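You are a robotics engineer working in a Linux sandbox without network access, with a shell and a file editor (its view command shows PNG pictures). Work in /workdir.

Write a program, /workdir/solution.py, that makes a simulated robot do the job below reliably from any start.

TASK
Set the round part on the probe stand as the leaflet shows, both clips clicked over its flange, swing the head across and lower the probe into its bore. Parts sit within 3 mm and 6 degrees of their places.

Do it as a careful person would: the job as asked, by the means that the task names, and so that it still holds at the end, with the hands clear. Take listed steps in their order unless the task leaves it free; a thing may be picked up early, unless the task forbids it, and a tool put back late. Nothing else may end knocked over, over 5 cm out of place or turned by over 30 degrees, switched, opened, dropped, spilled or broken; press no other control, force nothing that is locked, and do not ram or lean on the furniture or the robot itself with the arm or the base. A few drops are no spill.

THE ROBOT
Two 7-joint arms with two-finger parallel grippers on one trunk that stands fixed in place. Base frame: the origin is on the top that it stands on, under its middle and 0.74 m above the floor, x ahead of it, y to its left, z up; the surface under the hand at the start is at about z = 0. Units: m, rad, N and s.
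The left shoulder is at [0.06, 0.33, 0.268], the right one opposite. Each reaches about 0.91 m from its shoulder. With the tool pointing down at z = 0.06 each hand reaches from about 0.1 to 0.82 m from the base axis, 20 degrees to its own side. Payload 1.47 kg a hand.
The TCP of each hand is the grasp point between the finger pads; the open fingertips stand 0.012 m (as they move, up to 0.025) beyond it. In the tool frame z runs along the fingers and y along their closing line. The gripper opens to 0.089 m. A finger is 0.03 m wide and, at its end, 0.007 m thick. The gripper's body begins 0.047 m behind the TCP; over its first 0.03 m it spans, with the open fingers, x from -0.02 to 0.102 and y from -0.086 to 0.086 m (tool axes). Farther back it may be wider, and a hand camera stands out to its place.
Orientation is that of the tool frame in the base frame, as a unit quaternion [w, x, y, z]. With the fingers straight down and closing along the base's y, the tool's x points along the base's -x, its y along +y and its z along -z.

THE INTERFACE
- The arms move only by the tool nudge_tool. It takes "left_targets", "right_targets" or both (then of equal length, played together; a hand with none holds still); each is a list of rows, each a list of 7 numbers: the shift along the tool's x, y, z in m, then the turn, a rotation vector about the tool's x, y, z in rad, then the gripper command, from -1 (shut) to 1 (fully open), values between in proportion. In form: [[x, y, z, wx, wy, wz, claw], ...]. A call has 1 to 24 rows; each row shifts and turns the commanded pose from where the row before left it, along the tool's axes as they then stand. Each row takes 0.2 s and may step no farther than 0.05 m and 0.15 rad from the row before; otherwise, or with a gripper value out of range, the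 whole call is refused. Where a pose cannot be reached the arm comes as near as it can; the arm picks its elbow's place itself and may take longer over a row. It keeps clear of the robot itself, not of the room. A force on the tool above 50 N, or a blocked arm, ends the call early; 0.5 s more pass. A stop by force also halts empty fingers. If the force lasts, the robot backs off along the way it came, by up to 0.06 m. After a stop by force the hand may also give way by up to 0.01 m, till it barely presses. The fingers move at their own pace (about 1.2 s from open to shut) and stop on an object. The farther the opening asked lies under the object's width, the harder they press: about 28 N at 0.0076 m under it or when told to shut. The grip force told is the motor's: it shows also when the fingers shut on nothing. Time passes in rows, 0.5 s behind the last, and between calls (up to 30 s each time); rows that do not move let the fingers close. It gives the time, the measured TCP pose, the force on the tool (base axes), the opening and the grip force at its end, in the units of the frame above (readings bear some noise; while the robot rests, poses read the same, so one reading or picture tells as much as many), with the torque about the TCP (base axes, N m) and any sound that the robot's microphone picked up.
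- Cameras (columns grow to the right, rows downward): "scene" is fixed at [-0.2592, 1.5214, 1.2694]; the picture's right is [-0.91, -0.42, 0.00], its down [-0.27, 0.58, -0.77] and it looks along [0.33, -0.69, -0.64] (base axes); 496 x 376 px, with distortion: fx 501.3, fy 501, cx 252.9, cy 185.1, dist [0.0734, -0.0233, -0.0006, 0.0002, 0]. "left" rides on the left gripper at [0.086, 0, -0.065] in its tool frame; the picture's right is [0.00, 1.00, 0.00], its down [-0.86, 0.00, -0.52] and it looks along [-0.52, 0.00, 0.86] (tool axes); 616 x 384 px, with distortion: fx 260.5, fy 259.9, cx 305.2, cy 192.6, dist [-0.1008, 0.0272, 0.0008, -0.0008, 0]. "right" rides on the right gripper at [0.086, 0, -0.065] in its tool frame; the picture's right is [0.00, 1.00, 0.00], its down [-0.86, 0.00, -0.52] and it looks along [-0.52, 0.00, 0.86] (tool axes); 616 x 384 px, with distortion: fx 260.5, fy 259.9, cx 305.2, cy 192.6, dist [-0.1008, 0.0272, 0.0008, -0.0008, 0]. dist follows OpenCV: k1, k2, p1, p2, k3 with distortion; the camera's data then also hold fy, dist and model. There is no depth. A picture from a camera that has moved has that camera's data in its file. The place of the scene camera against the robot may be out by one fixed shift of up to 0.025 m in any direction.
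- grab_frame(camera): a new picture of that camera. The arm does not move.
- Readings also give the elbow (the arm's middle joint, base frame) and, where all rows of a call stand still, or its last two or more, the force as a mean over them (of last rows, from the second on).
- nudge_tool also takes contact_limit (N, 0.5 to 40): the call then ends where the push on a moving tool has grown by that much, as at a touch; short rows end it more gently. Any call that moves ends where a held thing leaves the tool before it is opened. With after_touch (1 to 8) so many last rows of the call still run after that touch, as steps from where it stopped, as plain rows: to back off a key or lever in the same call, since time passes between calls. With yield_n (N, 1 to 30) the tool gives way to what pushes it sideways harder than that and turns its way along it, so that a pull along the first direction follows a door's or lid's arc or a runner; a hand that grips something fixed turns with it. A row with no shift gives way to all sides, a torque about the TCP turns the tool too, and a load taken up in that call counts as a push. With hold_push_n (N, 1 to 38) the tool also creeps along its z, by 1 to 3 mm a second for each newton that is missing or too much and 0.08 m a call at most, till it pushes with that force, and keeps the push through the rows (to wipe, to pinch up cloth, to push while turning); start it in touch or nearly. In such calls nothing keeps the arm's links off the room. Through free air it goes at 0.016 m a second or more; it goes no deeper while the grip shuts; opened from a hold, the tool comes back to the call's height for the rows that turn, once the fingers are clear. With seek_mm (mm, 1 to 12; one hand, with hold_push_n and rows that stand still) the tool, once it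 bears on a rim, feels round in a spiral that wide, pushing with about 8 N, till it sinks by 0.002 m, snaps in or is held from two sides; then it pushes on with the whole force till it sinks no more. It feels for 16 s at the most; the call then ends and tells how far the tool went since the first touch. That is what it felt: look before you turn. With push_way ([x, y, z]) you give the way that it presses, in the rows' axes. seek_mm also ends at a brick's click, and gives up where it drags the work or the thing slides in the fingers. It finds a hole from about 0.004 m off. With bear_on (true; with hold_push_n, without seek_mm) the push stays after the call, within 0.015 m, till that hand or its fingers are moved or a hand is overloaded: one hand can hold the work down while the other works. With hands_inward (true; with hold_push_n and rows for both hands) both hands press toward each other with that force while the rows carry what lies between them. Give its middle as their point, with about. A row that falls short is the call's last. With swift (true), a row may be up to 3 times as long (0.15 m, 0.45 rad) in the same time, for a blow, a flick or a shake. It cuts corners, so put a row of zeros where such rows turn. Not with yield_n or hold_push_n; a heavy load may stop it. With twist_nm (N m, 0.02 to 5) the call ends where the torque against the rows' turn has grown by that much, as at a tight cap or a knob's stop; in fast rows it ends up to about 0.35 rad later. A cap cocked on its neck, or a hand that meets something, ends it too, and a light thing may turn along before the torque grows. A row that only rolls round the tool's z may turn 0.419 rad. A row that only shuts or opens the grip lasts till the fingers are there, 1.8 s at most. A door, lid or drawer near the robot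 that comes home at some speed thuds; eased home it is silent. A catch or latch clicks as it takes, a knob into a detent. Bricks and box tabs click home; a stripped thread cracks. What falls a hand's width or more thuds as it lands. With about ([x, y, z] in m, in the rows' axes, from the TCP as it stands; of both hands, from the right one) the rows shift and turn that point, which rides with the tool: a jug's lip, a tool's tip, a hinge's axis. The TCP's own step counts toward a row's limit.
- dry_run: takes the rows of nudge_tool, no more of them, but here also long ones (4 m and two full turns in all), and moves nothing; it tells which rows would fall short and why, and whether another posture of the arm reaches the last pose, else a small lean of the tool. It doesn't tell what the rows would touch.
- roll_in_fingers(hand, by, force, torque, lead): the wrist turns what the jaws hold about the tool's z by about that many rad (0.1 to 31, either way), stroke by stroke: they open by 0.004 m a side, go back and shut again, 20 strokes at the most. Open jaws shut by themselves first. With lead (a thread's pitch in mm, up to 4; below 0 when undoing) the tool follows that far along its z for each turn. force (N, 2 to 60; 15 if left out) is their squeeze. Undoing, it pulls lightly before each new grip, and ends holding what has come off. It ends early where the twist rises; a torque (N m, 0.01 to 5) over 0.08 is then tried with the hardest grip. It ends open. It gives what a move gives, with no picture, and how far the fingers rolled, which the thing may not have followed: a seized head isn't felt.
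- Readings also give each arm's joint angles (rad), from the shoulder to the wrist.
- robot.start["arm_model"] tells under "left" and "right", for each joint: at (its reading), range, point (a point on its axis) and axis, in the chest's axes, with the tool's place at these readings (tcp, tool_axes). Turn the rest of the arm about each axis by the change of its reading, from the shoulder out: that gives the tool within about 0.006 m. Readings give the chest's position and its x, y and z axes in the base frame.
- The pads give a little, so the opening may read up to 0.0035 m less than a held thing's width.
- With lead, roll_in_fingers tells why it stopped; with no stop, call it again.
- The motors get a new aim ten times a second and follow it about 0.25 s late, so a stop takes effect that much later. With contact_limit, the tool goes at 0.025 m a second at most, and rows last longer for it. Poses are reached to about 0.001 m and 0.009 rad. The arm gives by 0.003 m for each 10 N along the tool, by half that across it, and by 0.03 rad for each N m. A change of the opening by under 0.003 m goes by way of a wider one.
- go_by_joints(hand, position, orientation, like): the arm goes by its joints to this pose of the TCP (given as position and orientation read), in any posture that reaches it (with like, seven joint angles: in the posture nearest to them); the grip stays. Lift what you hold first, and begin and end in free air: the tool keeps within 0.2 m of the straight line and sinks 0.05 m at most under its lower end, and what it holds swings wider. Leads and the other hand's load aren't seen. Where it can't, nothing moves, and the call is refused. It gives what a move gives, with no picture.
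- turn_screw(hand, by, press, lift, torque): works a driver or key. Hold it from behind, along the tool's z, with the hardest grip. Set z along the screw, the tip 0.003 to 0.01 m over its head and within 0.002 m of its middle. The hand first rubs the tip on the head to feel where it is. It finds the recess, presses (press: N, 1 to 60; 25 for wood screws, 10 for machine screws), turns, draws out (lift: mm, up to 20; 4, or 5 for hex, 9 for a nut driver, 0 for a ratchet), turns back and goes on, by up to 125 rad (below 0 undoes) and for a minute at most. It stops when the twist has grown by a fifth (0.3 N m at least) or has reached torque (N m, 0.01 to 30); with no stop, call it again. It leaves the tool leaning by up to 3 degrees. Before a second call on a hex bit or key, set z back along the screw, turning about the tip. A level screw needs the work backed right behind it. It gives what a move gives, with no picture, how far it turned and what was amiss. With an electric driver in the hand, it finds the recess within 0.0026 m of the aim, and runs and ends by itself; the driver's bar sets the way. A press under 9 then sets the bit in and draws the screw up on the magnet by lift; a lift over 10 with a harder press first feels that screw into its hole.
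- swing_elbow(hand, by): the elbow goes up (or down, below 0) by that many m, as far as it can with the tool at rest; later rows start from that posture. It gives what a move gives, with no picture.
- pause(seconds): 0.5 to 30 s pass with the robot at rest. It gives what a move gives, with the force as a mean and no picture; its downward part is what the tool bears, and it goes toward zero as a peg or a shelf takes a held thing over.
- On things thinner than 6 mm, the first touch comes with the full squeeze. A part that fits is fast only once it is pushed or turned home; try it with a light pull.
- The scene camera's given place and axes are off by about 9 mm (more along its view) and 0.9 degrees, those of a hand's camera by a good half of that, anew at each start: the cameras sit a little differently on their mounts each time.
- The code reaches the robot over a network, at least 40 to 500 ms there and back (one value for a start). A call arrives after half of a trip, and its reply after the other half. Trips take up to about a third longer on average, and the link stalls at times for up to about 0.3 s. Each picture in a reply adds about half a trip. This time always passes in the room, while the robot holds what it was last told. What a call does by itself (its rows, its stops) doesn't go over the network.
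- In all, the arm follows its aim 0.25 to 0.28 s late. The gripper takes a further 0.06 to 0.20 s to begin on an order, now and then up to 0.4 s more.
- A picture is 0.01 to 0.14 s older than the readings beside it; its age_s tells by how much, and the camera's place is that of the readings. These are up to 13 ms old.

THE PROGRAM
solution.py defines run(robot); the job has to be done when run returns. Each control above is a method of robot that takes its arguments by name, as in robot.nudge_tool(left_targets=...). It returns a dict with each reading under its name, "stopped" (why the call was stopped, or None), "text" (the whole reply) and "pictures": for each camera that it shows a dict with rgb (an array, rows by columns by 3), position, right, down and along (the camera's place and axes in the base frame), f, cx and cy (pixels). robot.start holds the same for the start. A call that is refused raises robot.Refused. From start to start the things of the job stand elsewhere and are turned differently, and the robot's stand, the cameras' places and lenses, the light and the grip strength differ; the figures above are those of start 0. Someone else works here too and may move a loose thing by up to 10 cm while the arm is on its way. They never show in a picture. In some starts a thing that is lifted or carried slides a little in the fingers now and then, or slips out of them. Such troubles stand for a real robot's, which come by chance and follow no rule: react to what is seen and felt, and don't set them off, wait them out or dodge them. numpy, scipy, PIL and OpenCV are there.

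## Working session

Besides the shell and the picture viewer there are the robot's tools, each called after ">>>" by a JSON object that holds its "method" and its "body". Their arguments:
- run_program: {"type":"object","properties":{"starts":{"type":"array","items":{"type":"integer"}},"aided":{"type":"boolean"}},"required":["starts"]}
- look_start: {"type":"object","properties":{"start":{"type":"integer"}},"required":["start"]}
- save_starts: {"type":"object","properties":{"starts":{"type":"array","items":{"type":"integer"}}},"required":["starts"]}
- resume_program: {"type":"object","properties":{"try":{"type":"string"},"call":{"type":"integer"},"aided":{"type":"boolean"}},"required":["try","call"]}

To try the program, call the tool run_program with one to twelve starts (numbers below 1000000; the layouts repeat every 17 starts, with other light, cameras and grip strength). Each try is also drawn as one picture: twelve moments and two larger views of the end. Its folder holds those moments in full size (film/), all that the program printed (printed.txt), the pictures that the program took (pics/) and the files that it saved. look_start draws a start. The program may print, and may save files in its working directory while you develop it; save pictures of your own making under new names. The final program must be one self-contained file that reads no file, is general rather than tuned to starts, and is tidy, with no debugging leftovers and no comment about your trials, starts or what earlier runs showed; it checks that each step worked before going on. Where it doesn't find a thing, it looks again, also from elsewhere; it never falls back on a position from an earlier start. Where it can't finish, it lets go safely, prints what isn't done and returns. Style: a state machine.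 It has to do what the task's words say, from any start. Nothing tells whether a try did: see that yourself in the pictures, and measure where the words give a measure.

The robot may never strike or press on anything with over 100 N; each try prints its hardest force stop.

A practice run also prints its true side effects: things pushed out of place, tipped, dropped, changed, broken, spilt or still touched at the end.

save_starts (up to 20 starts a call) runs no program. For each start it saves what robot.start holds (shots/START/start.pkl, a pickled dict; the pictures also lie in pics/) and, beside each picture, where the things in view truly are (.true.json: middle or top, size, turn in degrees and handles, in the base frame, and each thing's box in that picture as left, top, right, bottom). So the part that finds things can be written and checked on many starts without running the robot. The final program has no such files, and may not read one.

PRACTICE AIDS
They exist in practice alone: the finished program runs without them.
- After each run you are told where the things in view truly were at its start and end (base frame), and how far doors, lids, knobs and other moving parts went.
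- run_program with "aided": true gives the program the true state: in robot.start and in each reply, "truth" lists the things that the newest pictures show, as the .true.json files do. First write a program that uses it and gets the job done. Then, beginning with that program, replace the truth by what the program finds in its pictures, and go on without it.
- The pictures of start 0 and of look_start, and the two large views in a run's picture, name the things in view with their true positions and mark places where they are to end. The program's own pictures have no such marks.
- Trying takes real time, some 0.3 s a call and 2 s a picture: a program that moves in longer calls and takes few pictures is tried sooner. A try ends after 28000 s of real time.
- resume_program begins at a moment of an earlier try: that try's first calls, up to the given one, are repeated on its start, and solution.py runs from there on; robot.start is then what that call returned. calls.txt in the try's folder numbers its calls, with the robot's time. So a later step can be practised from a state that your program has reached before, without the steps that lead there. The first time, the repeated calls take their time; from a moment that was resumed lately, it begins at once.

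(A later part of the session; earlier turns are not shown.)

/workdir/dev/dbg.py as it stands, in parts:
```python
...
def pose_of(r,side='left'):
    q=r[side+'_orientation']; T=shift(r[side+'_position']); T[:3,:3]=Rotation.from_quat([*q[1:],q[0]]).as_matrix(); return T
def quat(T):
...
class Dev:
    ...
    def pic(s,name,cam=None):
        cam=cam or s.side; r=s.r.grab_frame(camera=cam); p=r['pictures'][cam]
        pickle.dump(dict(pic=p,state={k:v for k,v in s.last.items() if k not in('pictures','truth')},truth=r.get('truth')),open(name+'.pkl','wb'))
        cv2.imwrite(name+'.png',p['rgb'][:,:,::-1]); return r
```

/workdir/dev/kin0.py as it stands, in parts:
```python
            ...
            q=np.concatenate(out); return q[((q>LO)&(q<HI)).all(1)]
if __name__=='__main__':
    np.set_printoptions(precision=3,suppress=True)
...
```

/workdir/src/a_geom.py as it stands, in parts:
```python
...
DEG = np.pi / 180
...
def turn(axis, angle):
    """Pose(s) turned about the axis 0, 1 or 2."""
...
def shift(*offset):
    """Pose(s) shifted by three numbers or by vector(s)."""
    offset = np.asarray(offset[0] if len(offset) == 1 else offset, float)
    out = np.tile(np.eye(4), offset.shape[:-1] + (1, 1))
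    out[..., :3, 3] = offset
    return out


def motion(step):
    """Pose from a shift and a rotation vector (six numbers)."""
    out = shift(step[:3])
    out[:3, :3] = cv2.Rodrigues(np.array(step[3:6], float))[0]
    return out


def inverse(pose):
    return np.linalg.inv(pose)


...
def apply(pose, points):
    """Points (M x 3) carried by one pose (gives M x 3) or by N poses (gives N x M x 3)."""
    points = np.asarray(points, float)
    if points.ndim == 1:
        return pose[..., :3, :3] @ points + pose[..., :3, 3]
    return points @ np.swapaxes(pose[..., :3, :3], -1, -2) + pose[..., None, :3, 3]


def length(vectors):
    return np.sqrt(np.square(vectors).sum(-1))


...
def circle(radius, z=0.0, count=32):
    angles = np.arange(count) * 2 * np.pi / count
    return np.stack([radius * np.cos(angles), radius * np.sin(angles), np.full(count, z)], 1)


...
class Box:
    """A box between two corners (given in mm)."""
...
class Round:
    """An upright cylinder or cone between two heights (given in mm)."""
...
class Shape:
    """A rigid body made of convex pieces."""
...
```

View /workdir/pics/a.png

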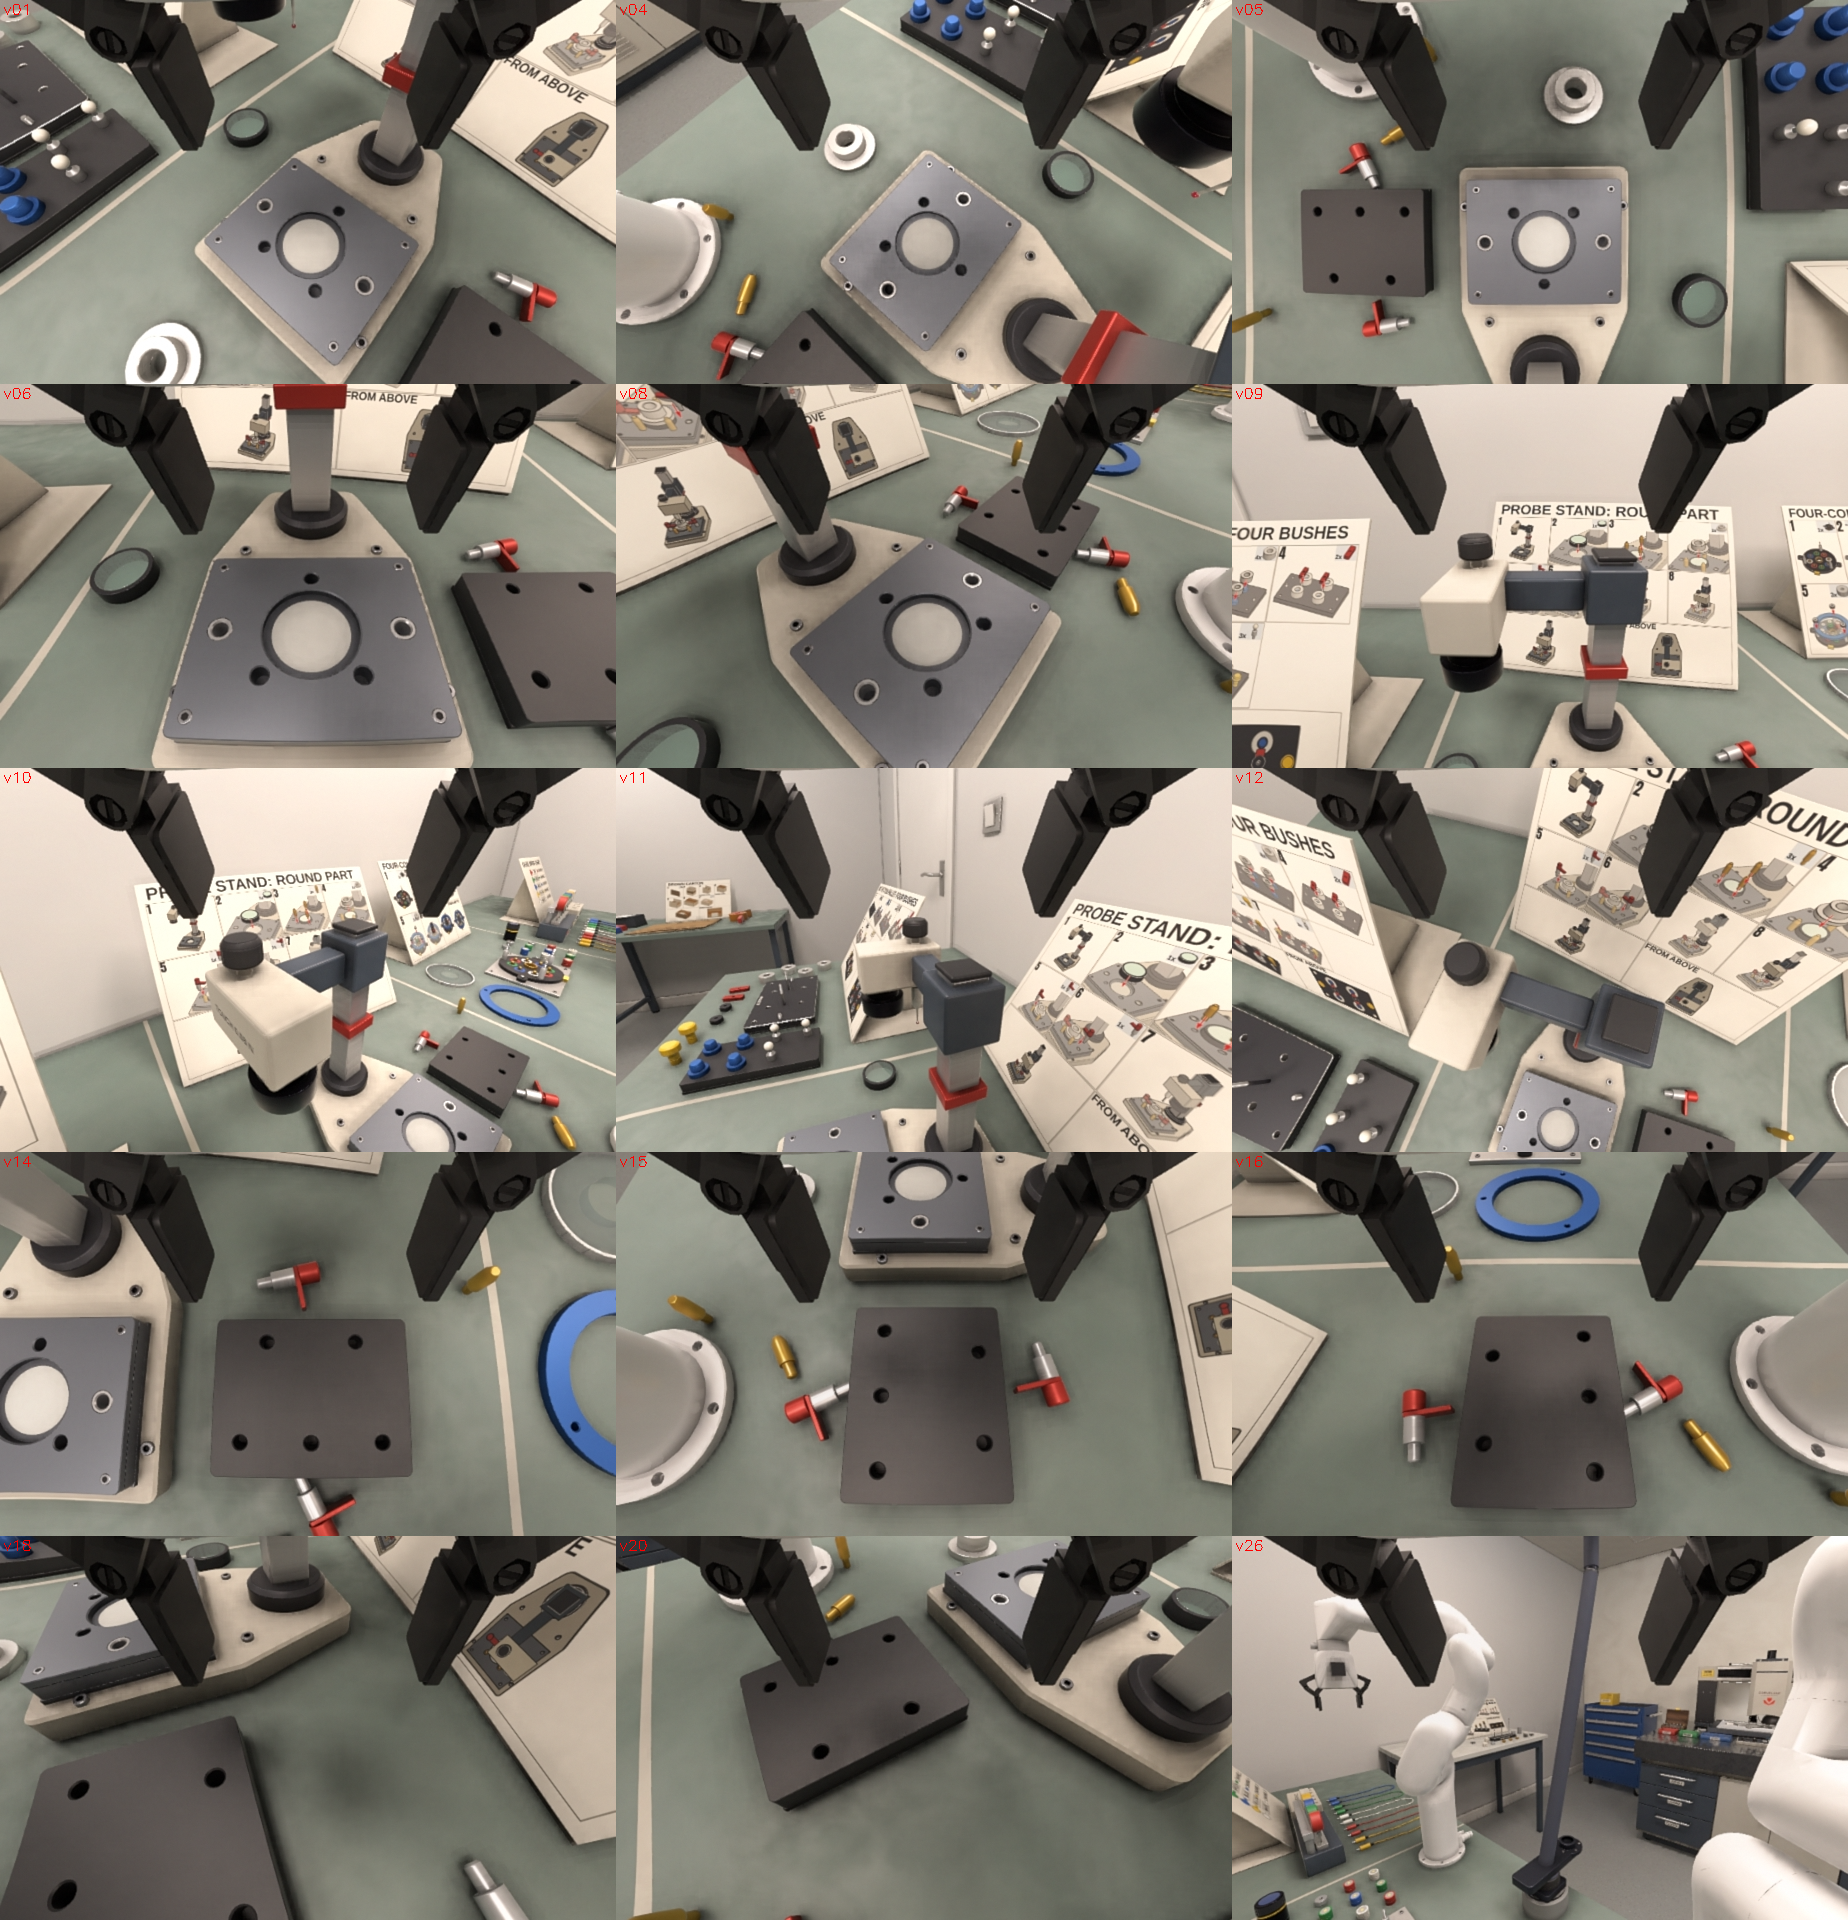

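```bash
cd /workdir; cat > dev/ba.py <<'E'
import sys,glob
exec(open('/workdir/src/a_geom.py').read()); exec(open('/workdir/dev/dbg.py').read())
class Pic:
    def __init__(s,f):
        d=pickle.load(open(f,'rb')); p=s.raw=d['pic']; s.state=d['state'] if 'state' in d else None; s.rgb=p['rgb']; s.name=f.split('/')[-1][:-4]
        s.stated=shift(p['position']); s.stated[:3,:3]=Rotation.from_matrix(np.stack([p['right'],p['down'],p['along']],1)).as_matrix()
        s.g=s.rgb.astype(np.float32).mean(2); s.corr=np.eye(4)
    @property
    def pose(s): return s.stated@s.corr
    def project(s,P,corr=None):
        c=apply(inverse(s.stated@(s.corr if corr is None else corr)),P); p=s.raw
        x,y=c[...,0]/c[...,2],c[...,1]/c[...,2]; k1,k2,p1,p2,_=p['dist']; r=x*x+y*y; g=1+k1*r+k2*r*r
        return np.stack([p['cx']+p['f']*(x*g+2*p1*x*y+p2*(r+2*x*x)),p['cy']+p['fy']*(y*g+p1*(r+2*y*y)+2*p2*x*y)],-1)
    def ray(s,uv):
        p=s.raw; n=cv2.undistortPoints(np.array(uv,float).reshape(-1,1,2),np.array([[p['f'],0,p['cx']],[0,p['fy'],p['cy']],[0,0,1]]),p['dist'])[:,0]
        return np.c_[n,np.ones(len(n))]@s.pose[:3,:3].T
    def ortho(s,T,half,res=0.00025):
        u=np.arange(-half[0],half[0],res); v=np.arange(-half[1],half[1],res); U,V=np.meshgrid(u,v)
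        uv=s.project(apply(T,np.stack([U,V,0*U],-1).reshape(-1,3))).reshape(*U.shape,2).astype(np.float32)
        return cv2.remap(s.rgb[:,:,::-1].copy(),uv[...,0],uv[...,1],cv2.INTER_CUBIC)
def edges(pic,c,r,pol,L):
    P=circle(r,0,24)+c; uv=pic.project(P); n=pic.project(circle(r*1.01,0,24)+c)-uv
    t=np.roll(uv,-1,0)-np.roll(uv,1,0); nn=np.c_[t[:,1],-t[:,0]]; nn/=length(nn)[:,None]; nn*=np.sign((nn*n).sum(1))[:,None]
    o=np.arange(-L-.5,L+.51,.25); S=(uv[:,None]+o[None,:,None]*nn[:,None]).astype(np.float32)
    pr=ndimage.map_coordinates(pic.g,[S[...,1],S[...,0]],order=3,mode='nearest'); g=(pr[:,:-4]-pr[:,4:])*pol; oo=o[2:-2]
    i=g.argmax(1); ok=(i>0)&(i<len(oo)-1)&(g.max(1)>6)&(uv>3).all(1)&(uv<[612,380]).all(1)
    return uv+oo[i][:,None]*nn,nn,ok
if __name__=='__main__':
    pics=[Pic(f'/workdir/runs/010_start0/v{i:02d}.pkl') for i in(1,4,5,6,8,14,15,16)]
    F={'sockL':(0,.05,.04,.0062,1),'sockR':(0,-.05,.04,.0062,1),'p0':(.0355,0,.04,.0045,-1),'p1':(-.0178,.0307,.04,.0045,-1),'p2':(-.0178,-.0307,.04,.0045,-1),
       'disc':(0,0,.034,.021,1),'rim':(0,0,.04,.027,-1),'s0':(.046,.058,.04,.003,1),'s1':(.046,-.058,.04,.003,1),'s2':(-.046,.058,.04,.003,1),'s3':(-.046,-.058,.04,.003,1),
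       'sLi':(0,.05,.04,.004,-1),'sRi':(0,-.05,.04,.004,-1)}
    names=list(F); X=np.array([F[n][:4] for n in names]); X[:,:2]+=[.264,.518]
    # coarse start: disc centroid in each picture
    obs=[]
    for p in pics[:7]:
        uv=p.project(X[5,:3]); lab,n=ndimage.label(p.g>165); l=lab[int(uv[1]),int(uv[0])]; obs.append(np.array(ndimage.center_of_mass(lab==l))[::-1])
    r=optimize.least_squares(lambda x:np.r_[np.concatenate([p.project(x[6:],motion(x[:6]))-o for p,o in zip(pics,obs)]),x[:3]/.01,x[3:6]/.02],np.r_[np.zeros(6),X[5,:3]])
    print(r.x*1e3,r.fun); c=r.x[:6]; X[:,:3]+=r.x[6:]-X[5,:3]
    use={1:names,4:names,5:names,6:names,8:[n for n in names if n!='s2'],14:['sockR','sRi','p0','p2','s1','s3'],15:['sockR','sRi','p0','p2','s1','s3']}
    H=np.array([(.238,.34+y,.02,.0045) for y in(-.044,0,.044)]+[(.3,.34+y,.02,.0045) for y in(-.03,.03)]); X=np.vstack([X,H]); hn=[f'h{i}' for i in range(5)]; names+=hn
    for n in hn: F[n]=(0,0,0,0,-1)
    use[14]+=hn;use[15]+=hn;use[16]=hn; use[5]=use[5]+hn
    for L in(5,4,3,2,1.5,1.5):
        O=[]
        for p in pics:
            p.corr=motion(c)
            for n in set(use[int(p.name[1:])]):
                j=names.index(n); O.append((p,j,*edges(p,X[j,:3],X[j,3],F[n][4],L)))
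        def res(x):
            C=motion(x[:6]);Y=x[6:].reshape(-1,4)
            return np.concatenate([(((p.project(circle(Y[j,3],0,24)+Y[j,:3],C)-e)*n).sum(1))[ok] for p,j,e,n,ok in O])
        r=optimize.least_squares(res,np.r_[c,X.ravel()],loss='cauchy',f_scale=L/5,x_scale=1e-3,max_nfev=12); c=r.x[:6];X=r.x[6:].reshape(-1,4)
        print(L,np.median(np.abs(r.fun)),len(r.fun))
    print(c*1e3)
    for n,x in zip(names,X): print(n,(x-[.264,.518,0,0])*1e3)
    np.save('/workdir/dev/corr0.npy',c)
E
python3 dev/ba.py
```

```text
[ -1.169   3.918  -3.917 -16.842  20.422 -14.132 260.579 517.683  39.214] [ 0.974 -1.22   1.256 -0.279 -1.493  1.237 -1.878  1.138  2.42  -0.377 -0.168 -0.922 -0.997  0.394 -0.117  0.392 -0.392 -0.842  1.021 -0.707]
5 0.42933738417845985 1529
4 0.2495567551744623 1986
3 0.23282139838697252 2053
2 0.2409407971867248 2116
1.5 0.23528788371078785 2094
1.5 0.2402163414500948 2144
[-0.343  5.243 -2.085 -1.618  5.536  3.006]
sockL [ 0.378 50.158 39.545  6.658]
sockR [  0.457 -49.826  39.447   6.624]
p0 [36.039  0.152 38.867  4.507]
p1 [-24.852  25.497  38.684   4.721]
p2 [-19.26  -27.315  39.885   8.058]
disc [ 0.411  0.174 34.802 22.043]
rim [ 0.24   0.008 38.314 27.191]
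s0 [44.966 56.843 40.24   3.267]
s1 [ 44.477 -59.232  39.159   0.805]
s2 [-46.774  57.615  39.979   0.808]
s3 [-48.463 -61.012  39.174   4.408]
sLi [ 0.196 50.16  39.022  4.592]
sRi [  0.404 -49.864  39.36    4.868]
h0 [ -24.483 -223.94    19.801    5.092]
h1 [ -24.43  -177.999   19.364    5.111]
h2 [ -24.47  -131.971   19.482    5.119]
h3 [  41.404 -207.972   19.54     5.008]
h4 [  41.319 -148.059   19.176    4.827]
```

```bash
cd /workdir; sed -i "s/-.0178,.0307/-.0252,.0252/; s/-.0178,-.0307/-.0252,-.0252/; s/\.046,\.058/.045,.057/g; s/\.046,-\.058/.045,-.057/g; s/print(r.x\*1e3,r.fun); c=r.x\[:6\]; X\[:,:3\]+=r.x\[6:\]-X\[5,:3\]/c=np.load('dev\/corr0.npy')/; s/for L in(5,4,3,2,1.5,1.5)/for L in(2.5,2,1.5,1.5)/; s/(.238,.34+y,.02,.0045) for y in(-.044,0,.044)/(.2395,.34+y,.02,.005) for y in(-.046,0,.046)/; s/(.3,.34+y,.02,.0045)/(.3055,.34+y,.02,.005)/" dev/ba.py; python3 dev/ba.py | tail -20
cat > t.py <<'E'
from dev.ba import *
c=motion(np.load('dev/corr0.npy'))
def P(i,run='010_start0'):
    p=Pic(f'runs/{run}/{i}.pkl'); p.corr=c; return p
def gridded(im,res,step=0.005):
    h,w=im.shape[:2]; ov=im.copy(); k=round(step/res)
    for x in range((w//2)%k,w,k): cv2.line(ov,(x,0),(x,h),(0,0,255) if x==w//2 else (0,255,255) if (x-w//2)%(2*k)==0 else (0,160,0),1)
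    for y in range((h//2)%k,h,k): cv2.line(ov,(0,y),(w,y),(0,0,255) if y==h//2 else (0,255,255) if (y-h//2)%(2*k)==0 else (0,160,0),1)
    return cv2.addWeighted(im,.7,ov,.3,0)
if __name__=='__main__':
    r=0.0001
    a=gridded(P('clip','003_start0').ortho(shift(.194,.335,.007)@turn(2,-29*DEG),(.03,.03),r),r)
    b=gridded(P('v16').ortho(shift(.16,.37,.0055)@turn(2,31*DEG),(.03,.03),r),r)
    d=gridded(P('v21').ortho(shift(.351,.215,.02)@turn(2,np.pi/2)@turn(0,-np.pi/2),(.03,.03),r),r)
    e=gridded(P('v16').ortho(shift(.355,.353,.007)@turn(2,-23*DEG),(.03,.03),r),r)
    f=gridded(P('v15').ortho(shift(.16,.37,.0055)@turn(2,31*DEG),(.03,.03),r),r)
    g=gridded(P('v22').ortho(shift(.351,.215,.02)@turn(0,-np.pi/2),(.03,.03),r),r)
    cv2.imwrite('pics/a.png',np.vstack([np.hstack([a,b,d]),np.hstack([e,f,g])]))
E
cp t.py dev/meas.py; python3 t.py
```

```text
1.5 0.2404175153078576 2352
[-0.364  5.292 -2.104 -1.305  5.536  3.2  ]
sockL [ 0.4   50.164 39.508  6.656]
sockR [  0.459 -49.818  39.45    6.626]
p0 [36.064  0.142 38.862  4.519]
p1 [-24.852  25.513  38.65    4.736]
p2 [-24.857 -25.02   39.266   4.784]
disc [ 0.439  0.171 34.789 22.048]
rim [ 0.215 -0.005 38.371 27.178]
s0 [45.021 56.868 40.127  3.267]
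s1 [ 45.219 -56.958  39.84    3.092]
s2 [-44.624  57.148  39.834   2.945]
s3 [-44.618 -56.885  39.795   2.889]
sLi [ 0.254 50.186 38.924  4.601]
sRi [  0.426 -49.873  39.343   4.865]
h0 [ -24.523 -223.975   19.77     5.096]
h1 [ -24.434 -177.986   19.397    5.111]
h2 [ -24.485 -131.973   19.481    5.123]
h3 [  41.405 -208.01    19.496    5.007]
h4 [  41.318 -148.105   19.032    4.788]
```

View /workdir/pics/a.png

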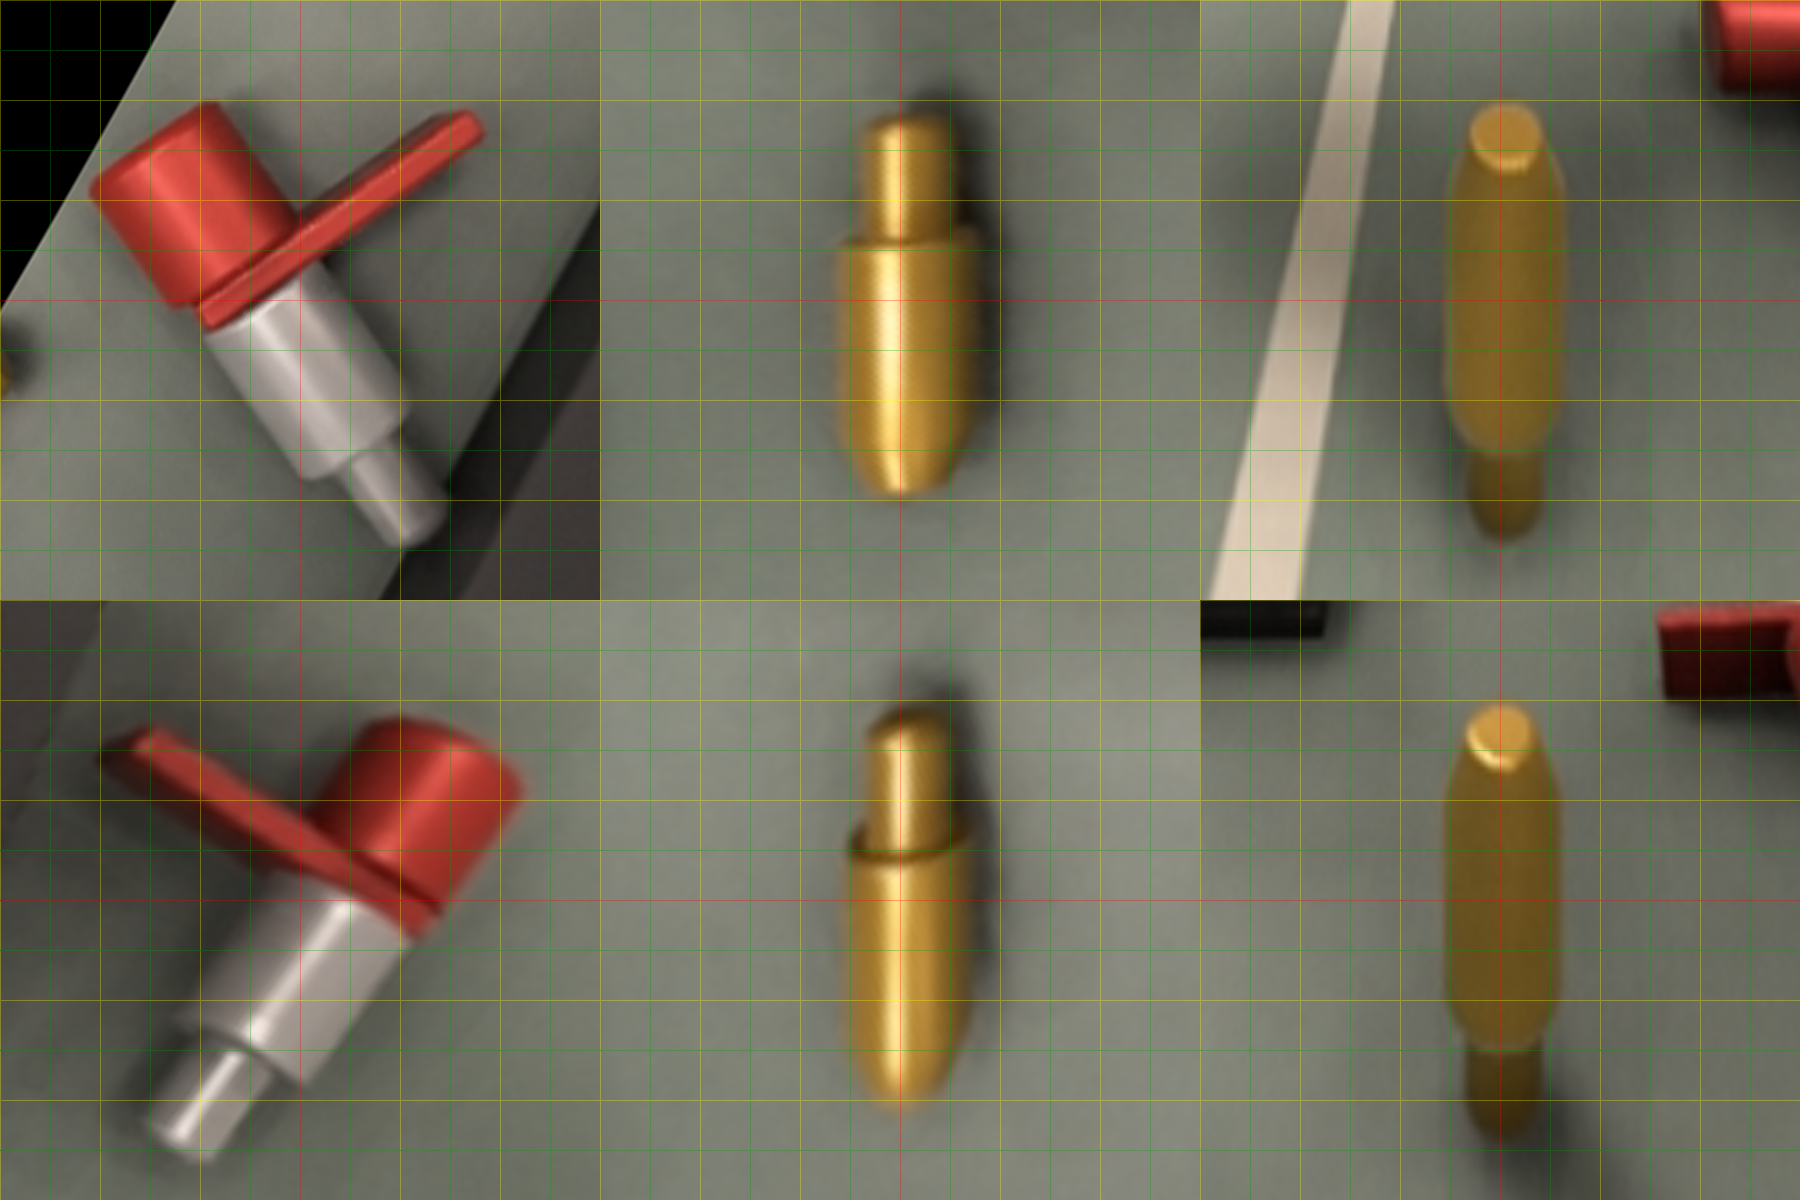

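```bash
cd /workdir; cat > t.py <<'E'
from dev.meas import *
def wire(p,items,sc,crop):
    im=cv2.resize(p.rgb[:,:,::-1],None,fx=sc,fy=sc,interpolation=cv2.INTER_CUBIC)
    for sh,T in items:
        for pc in sh.pieces:
            V=apply(T,pc.vertices)
            if isinstance(pc,Box): L=[np.linspace(V[i],V[i^b],6) for i in range(8) for b in(1,2,4) if i<i^b]
            else: L=[V[[*range(32),0]],V[[*range(32,64),32]]]
            for l in L:
                c=apply(inverse(p.pose),l)
                if (c[:,2]<0.02).any() or (length(c[:,:2])/c[:,2]>1.6).any(): continue
                cv2.polylines(im,[((p.project(l)+.5)*sc*16).astype(np.int32)],False,(0,255,0),1,cv2.LINE_AA,4)
    return im[::-1,::-1][crop[1]*sc:crop[3]*sc,crop[0]*sc:crop[2]*sc]
BASE=Shape(Box((-72,-75,0),(66,75,24)),Box((66,-30,0),(165,30,24)),Box((-54,-66,24),(54,66,40)),Round((24,36),30,at=(122,0)))
COL=Shape(Box((-15,-15,36),(15,15,230)),Box((-20,-20,108),(20,20,120)),Box((-25,-25,172),(25,25,224)),Box((-12,25,184),(12,100,214)),Box((-65,98,172),(20,146,224)),Round((140,172),22,at=(-42,122)),Round((232,252),14,at=(0,122)),Round((118,172),2,at=(0,122)))
PART=Shape(Round((0,8),29),Round((8,24),18),Round((8,24),10))
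it=[(BASE,shift(.2643,.518,0)),(COL,shift(.3863,.518,0)),(PART,shift(.126,.548,0))]
if __name__=='__main__':
  a=[wire(P('v09'),it,3,(170,130,470,384)),wire(P('v11'),it,3,(170,130,470,384))]
  b=[wire(P('v12'),it,3,(170,130,470,384)),wire(P('v23'),it,3,(160,130,460,384))]
  c=[wire(P('v15'),it,3,(200,0,500,150)),wire(P('v04'),it,3,(190,140,490,290))]
  cv2.imwrite('pics/a.png',np.vstack([np.hstack(a),np.hstack(b),np.hstack(c)]))
E
python3 t.py
```

```text
(no output)
```

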